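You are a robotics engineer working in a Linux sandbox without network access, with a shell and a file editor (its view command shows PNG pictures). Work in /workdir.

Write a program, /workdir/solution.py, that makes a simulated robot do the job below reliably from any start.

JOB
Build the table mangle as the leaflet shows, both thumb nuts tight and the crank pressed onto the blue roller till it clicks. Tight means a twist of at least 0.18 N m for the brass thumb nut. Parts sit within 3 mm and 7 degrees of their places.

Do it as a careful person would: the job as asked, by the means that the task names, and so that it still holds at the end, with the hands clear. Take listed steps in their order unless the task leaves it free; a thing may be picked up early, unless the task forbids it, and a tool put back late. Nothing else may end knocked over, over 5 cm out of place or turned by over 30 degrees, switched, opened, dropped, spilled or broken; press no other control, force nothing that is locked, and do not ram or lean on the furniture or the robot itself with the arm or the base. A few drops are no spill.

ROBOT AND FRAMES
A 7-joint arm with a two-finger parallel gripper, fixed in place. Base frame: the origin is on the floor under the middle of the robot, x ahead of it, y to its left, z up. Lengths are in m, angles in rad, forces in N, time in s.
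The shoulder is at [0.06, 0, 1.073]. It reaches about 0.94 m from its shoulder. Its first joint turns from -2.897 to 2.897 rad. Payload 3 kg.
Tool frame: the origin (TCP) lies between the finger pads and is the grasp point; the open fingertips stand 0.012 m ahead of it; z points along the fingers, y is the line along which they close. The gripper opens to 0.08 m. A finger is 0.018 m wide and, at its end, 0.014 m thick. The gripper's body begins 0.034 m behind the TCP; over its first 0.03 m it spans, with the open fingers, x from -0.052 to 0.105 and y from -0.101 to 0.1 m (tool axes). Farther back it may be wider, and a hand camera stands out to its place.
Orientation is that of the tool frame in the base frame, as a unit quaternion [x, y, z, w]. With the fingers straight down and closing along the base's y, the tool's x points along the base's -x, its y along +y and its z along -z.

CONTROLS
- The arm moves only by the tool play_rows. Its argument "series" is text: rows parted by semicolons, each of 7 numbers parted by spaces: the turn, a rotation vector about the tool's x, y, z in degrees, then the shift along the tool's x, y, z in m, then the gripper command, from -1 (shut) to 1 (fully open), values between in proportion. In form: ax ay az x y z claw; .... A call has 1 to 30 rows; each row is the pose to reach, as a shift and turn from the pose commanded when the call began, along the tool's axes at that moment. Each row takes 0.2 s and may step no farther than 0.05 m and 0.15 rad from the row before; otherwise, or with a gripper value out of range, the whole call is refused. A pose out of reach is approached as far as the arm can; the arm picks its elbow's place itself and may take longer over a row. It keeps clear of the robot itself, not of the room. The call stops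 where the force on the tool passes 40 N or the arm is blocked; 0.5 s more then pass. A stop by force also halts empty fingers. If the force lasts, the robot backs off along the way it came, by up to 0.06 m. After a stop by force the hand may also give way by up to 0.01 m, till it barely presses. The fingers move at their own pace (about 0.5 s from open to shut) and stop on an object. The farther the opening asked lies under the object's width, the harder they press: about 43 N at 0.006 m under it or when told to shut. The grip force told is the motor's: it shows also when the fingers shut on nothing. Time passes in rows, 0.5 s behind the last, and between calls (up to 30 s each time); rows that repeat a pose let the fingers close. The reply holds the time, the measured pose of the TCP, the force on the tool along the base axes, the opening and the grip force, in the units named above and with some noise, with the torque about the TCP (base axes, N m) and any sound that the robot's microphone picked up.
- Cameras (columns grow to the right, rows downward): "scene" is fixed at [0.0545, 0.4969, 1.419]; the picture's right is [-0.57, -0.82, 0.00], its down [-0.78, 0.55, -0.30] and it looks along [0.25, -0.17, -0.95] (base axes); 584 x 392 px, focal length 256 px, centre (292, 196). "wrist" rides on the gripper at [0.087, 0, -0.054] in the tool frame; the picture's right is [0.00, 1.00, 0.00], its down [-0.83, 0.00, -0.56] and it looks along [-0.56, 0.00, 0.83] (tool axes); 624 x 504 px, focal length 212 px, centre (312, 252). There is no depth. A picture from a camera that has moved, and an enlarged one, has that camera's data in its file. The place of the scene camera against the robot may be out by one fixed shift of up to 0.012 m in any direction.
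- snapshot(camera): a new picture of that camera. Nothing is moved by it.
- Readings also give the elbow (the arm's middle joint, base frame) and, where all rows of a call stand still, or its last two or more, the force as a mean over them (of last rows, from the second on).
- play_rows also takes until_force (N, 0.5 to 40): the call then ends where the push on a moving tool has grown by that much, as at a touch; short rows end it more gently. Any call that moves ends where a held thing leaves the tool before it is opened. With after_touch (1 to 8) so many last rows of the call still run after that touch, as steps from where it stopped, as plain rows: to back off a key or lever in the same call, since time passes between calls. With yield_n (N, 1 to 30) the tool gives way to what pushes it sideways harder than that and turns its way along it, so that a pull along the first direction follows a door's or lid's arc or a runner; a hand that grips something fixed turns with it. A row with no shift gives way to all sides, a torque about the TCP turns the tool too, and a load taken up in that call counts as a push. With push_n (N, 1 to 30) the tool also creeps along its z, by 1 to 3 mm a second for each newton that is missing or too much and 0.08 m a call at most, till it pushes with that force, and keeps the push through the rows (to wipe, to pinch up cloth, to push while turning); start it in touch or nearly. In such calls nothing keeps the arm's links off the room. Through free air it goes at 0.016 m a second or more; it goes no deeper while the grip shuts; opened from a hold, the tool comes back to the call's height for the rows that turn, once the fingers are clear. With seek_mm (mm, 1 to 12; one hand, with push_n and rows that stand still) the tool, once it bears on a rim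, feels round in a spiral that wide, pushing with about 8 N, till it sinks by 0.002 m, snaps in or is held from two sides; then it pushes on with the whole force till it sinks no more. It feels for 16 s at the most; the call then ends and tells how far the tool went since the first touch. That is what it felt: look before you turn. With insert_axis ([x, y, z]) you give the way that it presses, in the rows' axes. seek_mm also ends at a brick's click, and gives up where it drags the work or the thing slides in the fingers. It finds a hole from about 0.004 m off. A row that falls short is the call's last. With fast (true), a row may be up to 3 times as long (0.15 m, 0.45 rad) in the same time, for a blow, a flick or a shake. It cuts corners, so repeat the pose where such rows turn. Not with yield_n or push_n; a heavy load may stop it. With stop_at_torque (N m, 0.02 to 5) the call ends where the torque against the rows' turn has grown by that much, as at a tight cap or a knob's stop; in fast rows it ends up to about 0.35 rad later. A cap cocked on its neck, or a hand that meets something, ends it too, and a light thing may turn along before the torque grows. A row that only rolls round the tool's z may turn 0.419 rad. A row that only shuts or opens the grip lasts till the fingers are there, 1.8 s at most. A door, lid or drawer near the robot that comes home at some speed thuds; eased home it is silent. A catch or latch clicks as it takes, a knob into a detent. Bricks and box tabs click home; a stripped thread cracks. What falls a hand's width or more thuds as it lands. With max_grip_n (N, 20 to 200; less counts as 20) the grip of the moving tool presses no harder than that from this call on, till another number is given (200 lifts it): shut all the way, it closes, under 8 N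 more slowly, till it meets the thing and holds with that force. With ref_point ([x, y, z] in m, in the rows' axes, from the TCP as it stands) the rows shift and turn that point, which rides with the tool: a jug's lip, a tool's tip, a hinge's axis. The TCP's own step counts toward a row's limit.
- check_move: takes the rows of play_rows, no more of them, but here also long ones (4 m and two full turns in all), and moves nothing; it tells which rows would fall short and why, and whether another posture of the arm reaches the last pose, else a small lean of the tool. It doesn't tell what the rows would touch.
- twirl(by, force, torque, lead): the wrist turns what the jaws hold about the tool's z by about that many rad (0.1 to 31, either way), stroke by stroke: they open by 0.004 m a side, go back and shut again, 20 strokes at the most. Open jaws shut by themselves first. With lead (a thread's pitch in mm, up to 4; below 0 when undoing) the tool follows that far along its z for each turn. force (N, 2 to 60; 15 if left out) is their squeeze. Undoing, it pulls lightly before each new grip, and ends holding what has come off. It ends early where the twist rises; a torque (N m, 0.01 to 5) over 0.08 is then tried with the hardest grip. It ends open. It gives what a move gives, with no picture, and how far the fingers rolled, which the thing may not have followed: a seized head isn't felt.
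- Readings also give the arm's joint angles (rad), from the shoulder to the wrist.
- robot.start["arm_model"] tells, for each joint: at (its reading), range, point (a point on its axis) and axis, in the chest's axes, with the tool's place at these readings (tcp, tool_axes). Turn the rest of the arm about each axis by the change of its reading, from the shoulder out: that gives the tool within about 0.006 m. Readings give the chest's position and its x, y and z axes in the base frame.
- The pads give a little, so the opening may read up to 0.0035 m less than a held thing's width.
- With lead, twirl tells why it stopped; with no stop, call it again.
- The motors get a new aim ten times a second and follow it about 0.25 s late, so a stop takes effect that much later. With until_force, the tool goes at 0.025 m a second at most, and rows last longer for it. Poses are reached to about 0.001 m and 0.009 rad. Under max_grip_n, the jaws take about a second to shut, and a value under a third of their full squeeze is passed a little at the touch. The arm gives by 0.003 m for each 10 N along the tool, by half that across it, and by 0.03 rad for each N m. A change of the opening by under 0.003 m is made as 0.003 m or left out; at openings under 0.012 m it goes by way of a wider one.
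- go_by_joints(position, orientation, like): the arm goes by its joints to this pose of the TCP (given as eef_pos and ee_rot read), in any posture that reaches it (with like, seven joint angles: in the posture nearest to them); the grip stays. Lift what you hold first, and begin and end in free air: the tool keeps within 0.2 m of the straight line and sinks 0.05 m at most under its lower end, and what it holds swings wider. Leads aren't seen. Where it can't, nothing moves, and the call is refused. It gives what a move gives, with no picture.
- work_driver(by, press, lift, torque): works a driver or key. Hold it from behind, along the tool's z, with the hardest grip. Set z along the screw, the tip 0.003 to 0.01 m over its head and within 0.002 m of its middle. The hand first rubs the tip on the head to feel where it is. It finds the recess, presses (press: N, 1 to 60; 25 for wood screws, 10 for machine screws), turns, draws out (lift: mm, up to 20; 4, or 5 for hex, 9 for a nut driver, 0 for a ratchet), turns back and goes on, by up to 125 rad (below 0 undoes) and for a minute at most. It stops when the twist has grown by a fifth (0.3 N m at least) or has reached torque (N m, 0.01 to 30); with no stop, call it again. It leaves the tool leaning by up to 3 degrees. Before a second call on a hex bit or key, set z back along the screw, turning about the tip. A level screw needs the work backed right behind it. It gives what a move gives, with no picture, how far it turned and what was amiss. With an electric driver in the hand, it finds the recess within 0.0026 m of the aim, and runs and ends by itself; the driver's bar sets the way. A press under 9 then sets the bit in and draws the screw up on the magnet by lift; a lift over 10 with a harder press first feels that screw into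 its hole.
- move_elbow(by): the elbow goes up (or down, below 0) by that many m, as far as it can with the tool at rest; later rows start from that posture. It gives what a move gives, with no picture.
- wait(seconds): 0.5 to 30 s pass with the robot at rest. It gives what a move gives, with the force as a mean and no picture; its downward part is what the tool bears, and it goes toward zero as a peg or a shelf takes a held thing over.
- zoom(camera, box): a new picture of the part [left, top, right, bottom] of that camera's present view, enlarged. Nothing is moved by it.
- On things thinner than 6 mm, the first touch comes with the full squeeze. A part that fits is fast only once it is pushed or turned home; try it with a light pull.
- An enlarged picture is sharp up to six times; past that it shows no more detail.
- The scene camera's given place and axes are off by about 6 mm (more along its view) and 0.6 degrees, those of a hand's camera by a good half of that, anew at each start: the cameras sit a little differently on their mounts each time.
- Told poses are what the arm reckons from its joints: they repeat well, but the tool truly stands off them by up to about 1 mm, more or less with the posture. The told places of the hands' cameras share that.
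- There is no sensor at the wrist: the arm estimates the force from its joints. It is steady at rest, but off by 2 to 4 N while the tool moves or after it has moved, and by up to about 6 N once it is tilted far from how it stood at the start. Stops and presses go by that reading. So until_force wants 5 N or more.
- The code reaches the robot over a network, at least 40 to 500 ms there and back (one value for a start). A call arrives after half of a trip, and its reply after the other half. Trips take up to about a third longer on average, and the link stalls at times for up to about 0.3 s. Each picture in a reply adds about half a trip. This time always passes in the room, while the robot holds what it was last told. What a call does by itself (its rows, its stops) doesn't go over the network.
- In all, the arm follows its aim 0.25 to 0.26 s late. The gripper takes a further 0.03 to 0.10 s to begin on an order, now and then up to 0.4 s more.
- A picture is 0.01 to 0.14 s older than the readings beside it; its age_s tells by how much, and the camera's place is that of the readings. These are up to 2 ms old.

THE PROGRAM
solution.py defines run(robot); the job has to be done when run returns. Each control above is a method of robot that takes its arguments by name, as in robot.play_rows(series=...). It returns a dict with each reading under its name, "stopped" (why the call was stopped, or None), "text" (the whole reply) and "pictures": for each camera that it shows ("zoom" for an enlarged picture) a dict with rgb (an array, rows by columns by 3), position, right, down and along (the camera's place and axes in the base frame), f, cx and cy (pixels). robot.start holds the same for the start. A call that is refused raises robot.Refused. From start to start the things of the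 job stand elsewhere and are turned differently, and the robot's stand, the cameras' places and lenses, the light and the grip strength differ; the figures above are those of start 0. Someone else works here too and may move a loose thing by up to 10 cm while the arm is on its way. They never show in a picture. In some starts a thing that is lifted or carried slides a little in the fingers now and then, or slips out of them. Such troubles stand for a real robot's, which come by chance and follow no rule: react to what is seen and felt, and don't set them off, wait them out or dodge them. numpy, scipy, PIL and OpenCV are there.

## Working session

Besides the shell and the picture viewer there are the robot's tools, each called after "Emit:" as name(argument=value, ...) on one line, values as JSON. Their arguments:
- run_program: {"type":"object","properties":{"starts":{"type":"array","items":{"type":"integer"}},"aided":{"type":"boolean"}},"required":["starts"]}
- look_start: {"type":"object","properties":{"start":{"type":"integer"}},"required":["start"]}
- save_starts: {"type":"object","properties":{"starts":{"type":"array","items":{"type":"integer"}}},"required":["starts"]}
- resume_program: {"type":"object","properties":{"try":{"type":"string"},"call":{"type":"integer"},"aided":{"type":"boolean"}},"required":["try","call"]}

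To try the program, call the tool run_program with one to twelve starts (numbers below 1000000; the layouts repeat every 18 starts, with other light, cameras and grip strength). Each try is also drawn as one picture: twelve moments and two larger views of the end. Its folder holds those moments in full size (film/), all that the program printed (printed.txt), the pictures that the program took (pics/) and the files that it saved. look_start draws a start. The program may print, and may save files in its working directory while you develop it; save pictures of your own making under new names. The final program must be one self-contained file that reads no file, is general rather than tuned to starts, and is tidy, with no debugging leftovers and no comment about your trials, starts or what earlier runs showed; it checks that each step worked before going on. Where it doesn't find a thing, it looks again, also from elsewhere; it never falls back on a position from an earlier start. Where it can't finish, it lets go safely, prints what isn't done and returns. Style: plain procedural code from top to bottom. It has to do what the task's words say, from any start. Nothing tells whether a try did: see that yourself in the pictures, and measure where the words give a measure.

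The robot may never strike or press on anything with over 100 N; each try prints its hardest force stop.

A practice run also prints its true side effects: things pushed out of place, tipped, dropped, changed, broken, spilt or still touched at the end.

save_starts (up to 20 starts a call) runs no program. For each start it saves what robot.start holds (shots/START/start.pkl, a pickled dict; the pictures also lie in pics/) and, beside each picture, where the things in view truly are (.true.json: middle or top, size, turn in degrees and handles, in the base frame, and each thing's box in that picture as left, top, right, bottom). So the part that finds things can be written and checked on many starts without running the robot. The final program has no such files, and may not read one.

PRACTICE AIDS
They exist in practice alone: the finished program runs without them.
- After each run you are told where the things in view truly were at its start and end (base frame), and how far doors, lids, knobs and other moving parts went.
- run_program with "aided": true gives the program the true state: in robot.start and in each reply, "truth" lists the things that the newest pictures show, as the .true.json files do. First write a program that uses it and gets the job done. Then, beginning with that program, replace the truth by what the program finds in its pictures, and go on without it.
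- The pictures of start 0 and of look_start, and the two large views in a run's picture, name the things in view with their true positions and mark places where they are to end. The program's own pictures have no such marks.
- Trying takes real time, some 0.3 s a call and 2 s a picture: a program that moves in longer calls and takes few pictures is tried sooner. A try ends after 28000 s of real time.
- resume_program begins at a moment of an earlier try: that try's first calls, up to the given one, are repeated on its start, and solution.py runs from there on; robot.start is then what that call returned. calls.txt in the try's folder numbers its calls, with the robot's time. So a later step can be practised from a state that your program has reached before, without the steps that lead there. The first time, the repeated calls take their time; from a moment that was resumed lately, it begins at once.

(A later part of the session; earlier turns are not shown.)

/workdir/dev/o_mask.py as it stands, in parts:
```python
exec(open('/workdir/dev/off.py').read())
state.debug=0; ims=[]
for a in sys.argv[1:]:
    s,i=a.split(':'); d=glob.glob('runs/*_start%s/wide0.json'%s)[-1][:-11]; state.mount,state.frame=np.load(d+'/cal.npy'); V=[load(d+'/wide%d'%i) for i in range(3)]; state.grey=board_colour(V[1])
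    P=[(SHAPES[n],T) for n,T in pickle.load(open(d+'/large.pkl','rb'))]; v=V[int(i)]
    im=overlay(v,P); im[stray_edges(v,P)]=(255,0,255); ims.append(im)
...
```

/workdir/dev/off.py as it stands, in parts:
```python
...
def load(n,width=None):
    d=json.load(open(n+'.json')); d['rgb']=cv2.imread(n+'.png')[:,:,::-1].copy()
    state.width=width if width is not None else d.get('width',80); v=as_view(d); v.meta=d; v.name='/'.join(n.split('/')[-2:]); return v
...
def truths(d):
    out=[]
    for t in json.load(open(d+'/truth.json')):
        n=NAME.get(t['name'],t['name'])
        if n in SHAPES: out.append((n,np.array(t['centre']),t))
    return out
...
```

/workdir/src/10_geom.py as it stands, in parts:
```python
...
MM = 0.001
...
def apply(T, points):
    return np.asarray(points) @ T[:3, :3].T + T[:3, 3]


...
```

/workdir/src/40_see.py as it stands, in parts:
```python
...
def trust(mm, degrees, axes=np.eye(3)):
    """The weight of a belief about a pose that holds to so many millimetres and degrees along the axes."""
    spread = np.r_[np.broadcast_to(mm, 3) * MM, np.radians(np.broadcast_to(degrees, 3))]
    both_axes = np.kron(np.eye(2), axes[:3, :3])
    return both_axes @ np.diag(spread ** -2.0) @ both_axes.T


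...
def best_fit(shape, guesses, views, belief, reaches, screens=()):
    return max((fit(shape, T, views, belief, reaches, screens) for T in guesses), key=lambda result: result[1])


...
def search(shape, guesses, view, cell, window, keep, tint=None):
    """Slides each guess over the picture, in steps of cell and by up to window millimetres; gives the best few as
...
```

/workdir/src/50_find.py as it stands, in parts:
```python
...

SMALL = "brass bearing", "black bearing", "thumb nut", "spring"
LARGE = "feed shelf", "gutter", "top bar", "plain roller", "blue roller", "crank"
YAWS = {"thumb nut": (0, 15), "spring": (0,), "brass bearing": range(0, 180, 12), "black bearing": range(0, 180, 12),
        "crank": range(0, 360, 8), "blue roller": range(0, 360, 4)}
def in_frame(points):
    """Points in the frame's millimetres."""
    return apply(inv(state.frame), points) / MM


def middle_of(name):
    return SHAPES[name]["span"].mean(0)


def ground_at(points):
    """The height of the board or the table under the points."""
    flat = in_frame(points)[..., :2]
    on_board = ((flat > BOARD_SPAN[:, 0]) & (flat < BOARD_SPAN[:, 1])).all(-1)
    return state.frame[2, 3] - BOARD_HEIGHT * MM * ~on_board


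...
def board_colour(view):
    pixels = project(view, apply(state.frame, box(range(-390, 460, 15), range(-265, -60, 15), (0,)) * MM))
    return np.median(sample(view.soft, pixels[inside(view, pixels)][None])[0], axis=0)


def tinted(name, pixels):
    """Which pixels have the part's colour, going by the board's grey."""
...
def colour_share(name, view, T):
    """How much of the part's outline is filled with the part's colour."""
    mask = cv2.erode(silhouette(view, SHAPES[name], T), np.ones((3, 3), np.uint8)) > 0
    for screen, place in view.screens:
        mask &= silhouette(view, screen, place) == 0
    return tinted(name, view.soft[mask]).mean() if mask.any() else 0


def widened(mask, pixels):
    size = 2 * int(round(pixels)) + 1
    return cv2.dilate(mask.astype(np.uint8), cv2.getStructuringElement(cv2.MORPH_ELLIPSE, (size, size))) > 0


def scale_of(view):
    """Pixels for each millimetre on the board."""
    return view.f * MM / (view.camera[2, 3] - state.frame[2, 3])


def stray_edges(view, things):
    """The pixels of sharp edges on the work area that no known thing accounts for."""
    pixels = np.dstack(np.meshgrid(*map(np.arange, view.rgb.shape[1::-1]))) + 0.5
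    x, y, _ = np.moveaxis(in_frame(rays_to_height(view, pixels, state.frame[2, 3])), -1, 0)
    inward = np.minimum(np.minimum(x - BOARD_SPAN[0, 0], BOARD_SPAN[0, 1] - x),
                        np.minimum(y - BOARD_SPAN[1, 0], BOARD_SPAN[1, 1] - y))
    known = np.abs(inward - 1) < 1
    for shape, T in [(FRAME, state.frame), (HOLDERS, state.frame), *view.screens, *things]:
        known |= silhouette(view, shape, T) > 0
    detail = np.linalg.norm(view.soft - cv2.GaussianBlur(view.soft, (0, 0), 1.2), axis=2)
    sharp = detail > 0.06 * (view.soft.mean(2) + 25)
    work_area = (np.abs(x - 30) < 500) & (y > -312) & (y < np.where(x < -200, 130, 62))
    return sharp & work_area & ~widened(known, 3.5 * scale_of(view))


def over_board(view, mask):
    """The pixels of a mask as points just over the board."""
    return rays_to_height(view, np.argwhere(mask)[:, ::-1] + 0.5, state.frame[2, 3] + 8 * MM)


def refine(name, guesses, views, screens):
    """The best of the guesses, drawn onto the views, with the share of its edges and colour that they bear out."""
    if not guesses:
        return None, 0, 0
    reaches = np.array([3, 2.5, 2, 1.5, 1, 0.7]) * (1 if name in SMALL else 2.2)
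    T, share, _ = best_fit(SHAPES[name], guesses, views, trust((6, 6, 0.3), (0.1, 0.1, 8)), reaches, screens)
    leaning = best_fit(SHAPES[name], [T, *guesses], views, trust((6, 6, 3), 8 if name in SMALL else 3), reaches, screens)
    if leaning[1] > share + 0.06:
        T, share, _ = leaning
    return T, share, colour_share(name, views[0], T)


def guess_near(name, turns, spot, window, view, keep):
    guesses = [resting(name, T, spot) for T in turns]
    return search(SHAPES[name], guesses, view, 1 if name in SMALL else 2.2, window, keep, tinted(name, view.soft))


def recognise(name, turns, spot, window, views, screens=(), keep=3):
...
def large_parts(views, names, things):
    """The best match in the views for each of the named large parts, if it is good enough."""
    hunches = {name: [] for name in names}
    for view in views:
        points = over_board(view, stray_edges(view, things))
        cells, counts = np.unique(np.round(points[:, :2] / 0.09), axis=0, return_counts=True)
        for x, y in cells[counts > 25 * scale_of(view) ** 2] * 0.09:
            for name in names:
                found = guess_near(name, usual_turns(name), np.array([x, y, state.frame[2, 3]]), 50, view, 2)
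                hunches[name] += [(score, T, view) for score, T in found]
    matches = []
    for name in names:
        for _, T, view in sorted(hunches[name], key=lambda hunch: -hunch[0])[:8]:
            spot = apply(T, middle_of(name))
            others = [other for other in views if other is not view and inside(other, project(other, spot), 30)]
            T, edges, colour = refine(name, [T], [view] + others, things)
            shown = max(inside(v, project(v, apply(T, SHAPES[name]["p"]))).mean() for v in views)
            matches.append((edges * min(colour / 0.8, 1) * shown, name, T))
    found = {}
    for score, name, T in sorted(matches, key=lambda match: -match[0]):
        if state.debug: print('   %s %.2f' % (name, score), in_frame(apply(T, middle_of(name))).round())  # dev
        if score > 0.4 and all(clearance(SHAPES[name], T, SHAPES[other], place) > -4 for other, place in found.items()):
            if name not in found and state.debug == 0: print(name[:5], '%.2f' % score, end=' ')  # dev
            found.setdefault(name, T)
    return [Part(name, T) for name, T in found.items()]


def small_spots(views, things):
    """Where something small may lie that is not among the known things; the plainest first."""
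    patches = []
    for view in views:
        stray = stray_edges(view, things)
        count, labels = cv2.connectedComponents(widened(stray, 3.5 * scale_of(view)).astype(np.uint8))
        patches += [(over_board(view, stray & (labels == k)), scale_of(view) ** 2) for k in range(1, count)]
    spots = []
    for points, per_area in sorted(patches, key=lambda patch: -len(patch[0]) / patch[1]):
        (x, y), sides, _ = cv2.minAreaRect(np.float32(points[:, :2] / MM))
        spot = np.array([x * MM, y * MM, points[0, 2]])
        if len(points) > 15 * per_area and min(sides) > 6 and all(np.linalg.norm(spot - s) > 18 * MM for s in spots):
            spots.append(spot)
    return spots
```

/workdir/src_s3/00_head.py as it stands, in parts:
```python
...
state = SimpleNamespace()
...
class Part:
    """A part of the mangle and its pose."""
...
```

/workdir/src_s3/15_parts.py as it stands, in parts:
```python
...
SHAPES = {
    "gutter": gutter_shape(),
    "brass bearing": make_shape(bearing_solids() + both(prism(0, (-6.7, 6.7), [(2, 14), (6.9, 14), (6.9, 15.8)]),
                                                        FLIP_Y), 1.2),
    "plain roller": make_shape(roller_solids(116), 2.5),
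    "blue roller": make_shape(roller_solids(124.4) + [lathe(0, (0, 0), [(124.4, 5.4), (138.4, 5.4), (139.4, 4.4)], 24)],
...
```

View /workdir/dev/t.png

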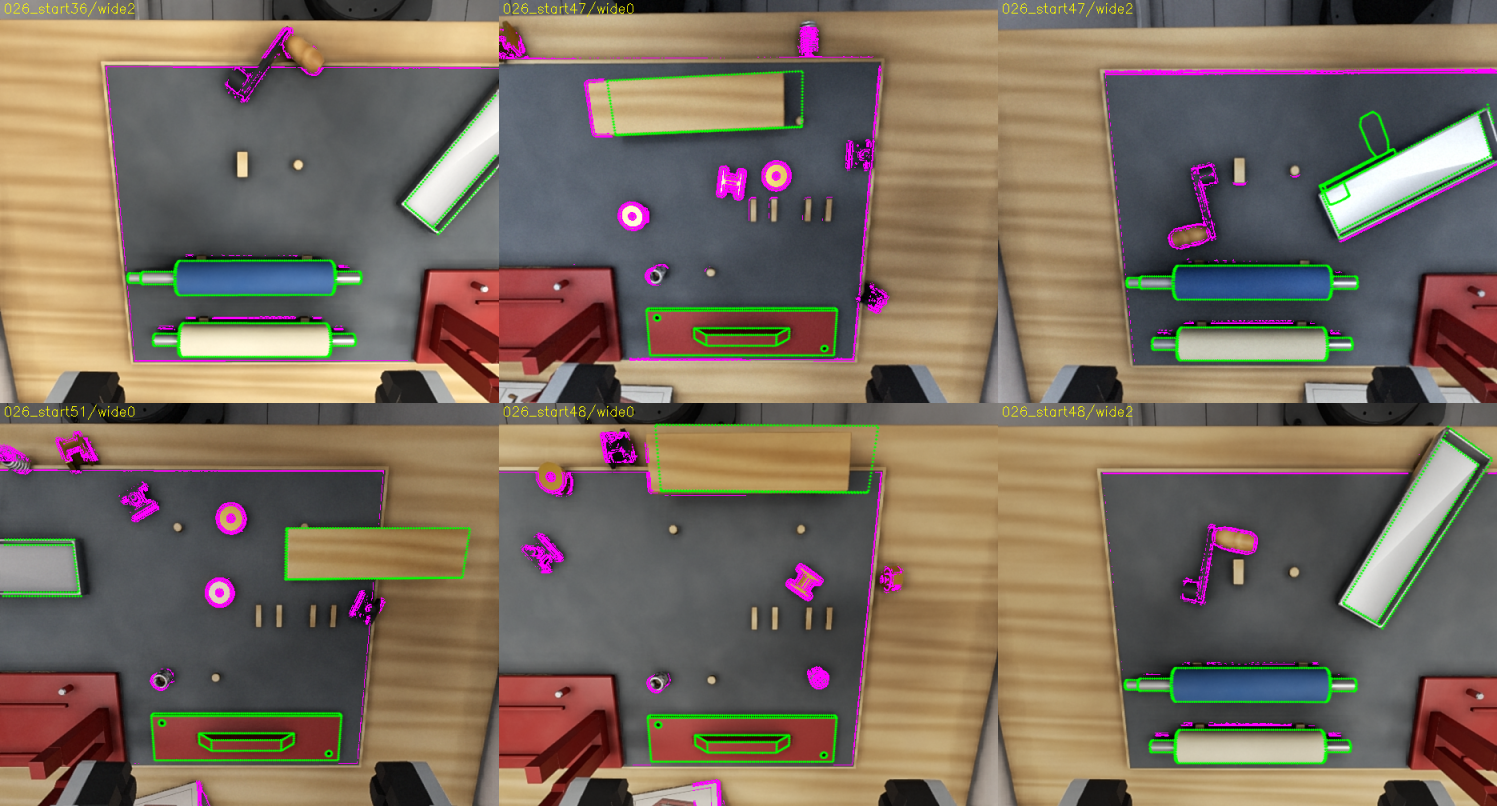

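```bash
cd /workdir && python - <<'E'
p='src/50_find.py'; s=open(p).read()
s=s.replace('''SMALL = "brass bearing", "black bearing", "thumb nut", "spring"
LARGE = "feed shelf", "gutter", "top bar", "plain roller", "blue roller", "crank"
''','''SMALL = "brass bearing", "black bearing", "thumb nut", "spring"
LARGE = "feed shelf", "gutter", "top bar", "plain roller", "blue roller"
''')
s=s.replace("known = np.abs(inward - 1) < 1\n","known = np.abs(inward - 2) < 3\n")
s=s.replace("(y < np.where(x < -200, 130, 62))","(y < np.where(x < -260, 130, 62))")
a=s.index('def refine'); b=s.index('def guess_near')
s=s[:a]+'''def refine(name, guesses, views, screens):
    """The best of the guesses, drawn onto the views, with the share of its edges and colour that they bear out."""
    if not guesses:
        return None, 0, 0
    shape, level = SHAPES[name], trust((6, 6, 0.3), (0.1, 0.1, 8))
    reaches = np.array([3, 2.5, 2, 1.5, 1, 0.7]) * (2.2 if name in LARGE else 1.5 if name == "crank" else 1)
    T, share, _ = best_fit(shape, guesses, views, level, reaches, screens)
    if name in LARGE:
        guesses = [T] + [slid for _, slid in search(shape, [T], views[0], 1.5, 45, 1, tinted(name, views[0].soft))]
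        T, share, _ = best_fit(shape, guesses, views, level, reaches[2:], screens)
    leaning = best_fit(shape, [T, *guesses], views, trust((6, 6, 3), 3 if name in LARGE else 8), reaches, screens)
    if leaning[1] > share + 0.06:
        T, share, _ = leaning
    return T, share, colour_share(name, views[0], T)


'''+s[b:]
s=s.replace("view, 1 if name in SMALL else 2.2, window","view, 1 if name in SMALL else 2, window")
a=s.index('def small_spots')
s=s[:a]+'''def small_spots(views, things):
    """Where something lies that is not among the known things, the plainest first: its place, its length
    and how much of it has the colour of each kind of part."""
    patches = []
    for view in views:
        stray = stray_edges(view, things)
        count, labels = cv2.connectedComponents(widened(stray, 4.5 * scale_of(view)).astype(np.uint8))
        patches += [(view, stray & (labels == k)) for k in range(1, count)]
    spots = []
    for view, mask in sorted(patches, key=lambda patch: -patch[1].sum() / scale_of(patch[0]) ** 2):
        points = over_board(view, mask)
        (x, y), sides, _ = cv2.minAreaRect(np.float32(points[:, :2] / MM))
        place = np.array([x * MM, y * MM, ground_at(np.array([x * MM, y * MM, 0])) + 8 * MM])
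        if len(points) > 20 * scale_of(view) ** 2 and min(sides) > 7:
            if all(np.linalg.norm(place - other.place) > max(18, 0.4 * other.length) * MM for other in spots):
                spots.append(SimpleNamespace(place=place, length=max(sides), area=len(points) / scale_of(view) ** 2,
                                             tints={name: tinted(name, view.soft[mask]).mean() for name in SHAPES}))
    return spots
'''
s=s.replace("            if name not in found and state.debug == 0: print(name[:5], '%.2f' % score, end=' ')  # dev\n","            if name not in found and state.debug == 0 and score < .75: print(name[:5], '%.2f' % score, end=' ')  # dev\n")
open(p,'w').write(s)
E
cat > dev/o_sur.py <<'E'
exec(open('/workdir/dev/off.py').read())
state.debug=int(sys.argv[1]); ims=[]
for s in sys.argv[2:]:
    d=glob.glob('runs/*_start%s/wide0.json'%s)[-1][:-11]; state.mount,state.frame=np.load(d+'/cal.npy'); V=[load(d+'/wide%d'%i) for i in range(3)]; state.grey=board_colour(V[1]); t=time.time()
    if state.debug<0: parts=[Part(*p) for p in pickle.load(open(d+'/large.pkl','rb'))]
    else: parts=large_parts(V,LARGE,[]); pickle.dump([(p.name,p.T) for p in parts],open(d+'/large.pkl','wb'))
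    un=small_spots(V,[(SHAPES[p.name],p.T) for p in parts]); TR=truths(d); msg=[]; used=set()
    for n,c,tt in TR:
        if n in LARGE:
            e=[np.linalg.norm(apply(p.T,middle_of(n))-c)/MM for p in parts if p.name==n]
            if not e or e[0]>3: msg.append(f'{n} {np.round(e)}')
        else:
            e=[np.linalg.norm((c-u.place)[:2])/MM for u in un]; k=np.argmin(e); used.add(k); u=un[k]
            if min(e)>12 or u.area<120: msg.append(f'{n} T{tt["tilt"]} un{min(e):.0f} a{u.area:.0f}')
            with open('/tmp/spots.txt','a') as f: print(n.replace(' ','_'),s,'%.0f %.0f %.0f'%(min(e),u.length,u.area),*['%.2f'%u.tints[m] for m in ('thumb nut','black bearing','spring')],file=f)
    print(s,len(parts),'un',len(un),'%.0fs'%(time.time()-t),'; '.join(msg),'extra',[(*in_frame(u.place)[:2].round().astype(int).tolist(),int(u.area)) for k,u in enumerate(un) if k not in used],flush=True)
E
export OMP_NUM_THREADS=1; rm -f /tmp/spots.txt; python dev/o_sur.py 0 36 37 38 39 41 44 > /tmp/a.txt & python dev/o_sur.py 0 46 47 48 51 52 53 7; wait; cat /tmp/a.txt; python - <<'E'
import numpy as np
R={}
for l in open('/tmp/spots.txt'):
    a=l.split(); R.setdefault(a[0],[]).append(list(map(float,a[2:])))
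for n,r in R.items(): print(n,np.percentile(r,[0,50,100],axis=0).T.round(2).tolist())
E
```

```text
46 5 un 10 26s  extra [(208, 4, 58)]
47 5 un 11 27s feed shelf [4.] extra [(221, 2, 159), (221, -72, 111)]
48 5 un 11 24s  extra [(219, 1, 95), (219, -73, 48)]
51 5 un 10 24s  extra [(220, 0, 127)]
52 5 un 12 24s  extra [(220, 0, 126), (-267, 95, 82), (219, -76, 37)]
53 5 un 12 28s thumb nut T0 un11 a116 extra [(218, 1, 146), (216, -75, 109), (-417, -58, 50)]
7 5 un 10 23s  extra [(208, 5, 65)]
36 5 un 12 26s crank T87 un28 a295 extra [(326, -263, 280), (-416, -113, 115), (220, 0, 112)]
37 5 un 11 27s thumb nut T0 un11 a87; crank T89 un12 a1146 extra [(-66, -263, 264), (220, -1, 96)]
plain 0.59 38 5 un 11 20s gutter [7.]; plain roller [3.]; feed shelf [3.] extra [(315, -7, 541), (220, 4, 312)]
39 5 un 13 20s feed shelf [5.]; crank T89 un18 a1332 extra [(246, -113, 1045), (-193, -291, 309), (217, 0, 156), (427, -72, 49)]
41 5 un 12 22s feed shelf [3.] extra [(-199, -293, 346), (282, -218, 114), (219, 1, 114)]
top b 0.71 44 5 un 14 28s crank T89 un17 a1110 extra [(256, -296, 296), (257, -262, 262), (-315, -267, 187), (220, 0, 121), (-206, -292, 118)]
brass_bearing [[0.0, 2.0, 11.0], [26.0, 34.0, 53.0], [143.0, 769.0, 907.0], [0.56, 0.78, 1.0], [0.0, 0.19, 0.24], [0.0, 0.22, 0.61]]
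black_bearing [[0.0, 2.0, 10.0], [26.0, 34.0, 41.0], [138.0, 598.0, 970.0], [0.0, 0.0, 0.77], [0.23, 0.96, 1.0], [0.23, 1.0, 1.0]]
spring [[1.0, 4.0, 10.0], [20.0, 31.0, 36.0], [132.0, 178.5, 597.0], [0.0, 0.04, 0.53], [0.1, 0.26, 0.64], [0.66, 1.0, 1.0]]
thumb_nut [[1.0, 2.0, 12.0], [19.0, 32.5, 58.0], [87.0, 479.0, 591.0], [0.61, 0.8, 1.0], [0.0, 0.17, 0.31], [0.0, 0.21, 0.72]]
crank [[1.0, 3.0, 28.0], [29.0, 95.0, 122.0], [295.0, 1146.0, 1393.0], [0.09, 0.22, 0.72], [0.28, 0.75, 0.9], [0.28, 0.78, 0.91]]
```

```bash
cd /workdir && grep -v "^\[[0-9]*\]    at" runs/021_start7/log.txt | cut -c1-220 | tail -12; grep -v "^\[[0-9]*\]    at" runs/022_start7/log.txt | cut -c1-200 | head -24; cut -c1-230 runs/023_start7/log.txt | sed -n '5,16p'
```

```text
[264] tw0 [-99.49  20.13 158.75] [([-100.2, 19.9, 153.6], 0, 168.0)]
[265] {'stopped': None, 't': 594.1, 'eef_pos': [0.694, 0.099, 0.8862], 'ft_force': [-0.1, -0.4, 0.2], 'mean force': [-0.55, -0.46, 0.4], 'ft_torque': [0.11, 0.14, -0.07], 'grip_width': 0.0377, 'finger_force': 0.1, 'finge
[265] TEXT 0]]
fingers rolled: 15.708
strokes: 6
[266] tw1 [-100.19   19.92  156.85] [([-100.2, 19.9, 150.6], 0, -13.0)]
[267] {'stopped': 'the twist at the wrist rose to the torque asked for', 't': 628.9, 'eef_pos': [0.6941, 0.0988, 0.8848], 'ft_force': [0.5, -1.2, 0.6], 'mean force': [0.46, -1.19, 0.6], 'ft_torque': [0.07, 0.12, -0.07], 
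[267] TEXT 0]]
fingers rolled: 4.8
strokes: 4
stopped: the twist at the wrist rose to the torque asked for
[268] tw2 [-99.99  20.02 155.45] [([-100.2, 19.9, 149.6], 0, 61.0)]
[269] 23.8 [0.01, 0.12, 0.07]
[270] 0 [0.01, -0.02, 0.2] [ 0.    0.    0.1  -0.12  0.12  0.65] [94.0, 94.0, 78.0, -57.0, 59.0]
[271] 1 [-0.03, -0.12, 0.32] [ 0.    0.1   0.1  -0.14  0.01  0.62] [94.0, 94.0, 78.0, -57.0, 57.0]
[272] 2 [0.01, -0.26, 0.22] [ 0.    0.1   0.1  -0.16  0.    0.69] [94.0, 94.0, 78.0, -57.0, 54.0]
[273] 3 [0.14, -0.22, 0.2] [ 0.1   0.    0.   -0.06 -0.02  0.87] [94.0, 94.0, 78.0, -57.0, 53.0]
[274] 4 [0.06, 0.0, 0.17] [ 0.    0.1   0.1  -0.18  0.    0.81] [94.0, 94.0, 78.0, -57.0, 52.0]
[275] 5 [-0.09, -0.09, 0.19] [ 0.1   0.1   0.1  -0.17  0.12  0.52] [94.0, 94.0, 78.0, -57.0, 52.0]
[276] 6 [-0.08, 0.02, 0.18] [ 0.1   0.1   0.1  -0.12 -0.13  0.44] [94.0, 94.0, 78.0, -57.0, 51.0]
[277] 7 [-0.09, -0.06, 0.23] [ 0.    0.1   0.1  -0.11 -0.02  0.46] [94.0, 94.0, 78.0, -57.0, 51.0]
[278] 8 [-0.14, 0.07, 0.31] [-0.1   0.1   0.1   0.05  0.16  0.71] [94.0, 94.0, 78.0, -57.0, 51.0]
[279] 9 [-0.25, 0.03, 0.18] [ 0.    0.1   0.1  -0.07  0.19  0.71] [94.0, 94.0, 78.0, -57.0, 51.0]
[281] [50.0]
[282] CHECKPOINT
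[282] ===== thumb nut
[286] seen 0.97 0.97 [ 0.1   0.39  0.9  -0.04  0.   59.78]
[286] grip (0, 0, 10.5) tilt 0 39
[288] hover fit 0.96 [-0.02  0.29 -0.41 -0.11  0.03  0.08]
[290] feel 30.0 left 0.3 F [ 0.2 -0.6  1.7] None [-0.09  0.01  0.26 -0.18  0.19 -0.16]
[291] gripped w 23.5 of 25.0 F [ 0.  -0.8  1.4] [-0.09  0.09  0.06  0.19  0.18 -0.16]
[292] in hand 0.91/0.94 w 23.5 [ 0.71  0.05  0.06  0.01 -0.17  2.14] [-0.03  0.    0.43  0.12 -0.84  0.54]
[293] seat room 6.2
[295] in hand 0.93/0.94 w 23.5 [-0.    0.   -0.    0.01 -0.03  0.02] [-0.54  0.    0.24 -0.02 -0.67  0.7 ]
[296] frame here 0.87 [-0.13  0.15  0.14 -0.06 -0.03  0.02]
[299] feel 19.8 left 0.9 F [-0.9 -0.5  2.6] stopped in row 2: the force on the tool  [-0.01  0.01  0.92  0.16  0.06 -0.04]
[327] 2 [125.15   0.02  94.33] None 1, -0.0001, 1.0]]
[328] p2 [125.58  -0.3   93.44] [ 1.1 -4.  -4.1] [('table ', [0.3, -9.4, 78.6], 0, -91.0), ('blue r', [8.2, -0.3, 88.6], 90, -1.0), ('crank', [153.7, 27.2, 88.6], 90, -1.0)]
[329] 3 [124.15   0.02  94.33] None 1, -0.0001, 1.0]]
heard: snap
[330] p3 [124.88  -0.01  93.24] [ 0.3 -6.2 -5.1] [('table ', [0.3, -9.4, 78.6], 0, -91.0), ('blue r', [7.2, -0.3, 88.6], 90, -1.0), ('crank', [152.7, 27.2, 88.6], 90, -1.0)]
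[331] 4 [123.15   0.02  94.33] None 1, -0.0001, 1.0]]
[332] p4 [124.78   0.09  93.14] [ 0.  -7.8 -4.4] [('table ', [0.3, -9.4, 78.6], 0, -91.0), ('blue r', [7.2, -0.3, 88.6], 90, -1.0), ('crank', [152.7, 28.2, 88.6], 90, -1.0)]
[333] 5 [122.15   0.02  94.33] None 1, -0.0002, 1.0]]
[334] p5 [124.68  -0.01  93.24] [ 0.1 -9.4 -4.6] [('table ', [0.3, -9.4, 78.6], 0, -91.0), ('blue r', [7.2, -0.3, 88.6], 90, -1.0), ('crank', [152.7, 27.2, 88.6], 90, -1.0)]
[335] 6 [121.15   0.02  94.33] None 1, -0.0002, 1.0]]
[336] p6 [124.58  -0.21  93.24] [  0.6 -11.2  -4.9] [('table ', [0.3, -9.4, 78.6], 0, -91.0), ('blue r', [7.2, -0.3, 88.6], 90, -2.0), ('crank', [151.7, 27.1, 88.6], 90, -1.0)]
[337] 7 [120.15   0.02  94.33] None 1, -0.0003, 1.0]]
```

```bash
cd /workdir && wc -l src/*.py dev/*.py && ls runs | tail -30
```

```text
    23 src/00_head.py
   169 src/10_geom.py
   101 src/15_parts.py
    72 src/20_kin.py
    99 src/30_move.py
   169 src/40_see.py
    55 src/45_frame.py
   170 src/50_find.py
    95 src/55_room.py
   101 src/60_look.py
   157 src/70_grip.py
    98 src/80_build.py
     7 dev/a1.py
     8 dev/a2.py
    65 dev/devlib.py
    24 dev/k1.py
    20 dev/k2.py
    19 dev/k3.py
    21 dev/k4.py
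    10 dev/k5.py
    18 dev/lay.py
    47 dev/lib0.py
    16 dev/m_fing.py
    21 dev/m_frame.py
    54 dev/m_parts.py
   104 dev/meas.py
    22 dev/mont.py
     5 dev/o1.py
    16 dev/o2.py
     9 dev/o3.py
    11 dev/o_cal.py
    20 dev/o_close.py
    12 dev/o_dbg.py
    32 dev/o_gut.py
     7 dev/o_mask.py
    16 dev/o_sur.py
    51 dev/off.py
    23 dev/rect.py
     5 dev/sh.py
    17 dev/t_aided.py
    54 dev/t_collect.py
     6 dev/t_x.py
    15 dev/tile.py
  2064 total
011_start29
011_start30
011_start33
011_start34
012_start7
013_start7
014_start7
015_start7
016_start7
017_start7
018_start7
019_start7
020_start7
021_start7
022_start7
023_start7
024_start7
025_start7
026_start36
026_start37
026_start38
026_start39
026_start41
026_start44
026_start46
026_start47
026_start48
026_start51
026_start52
026_start53
```

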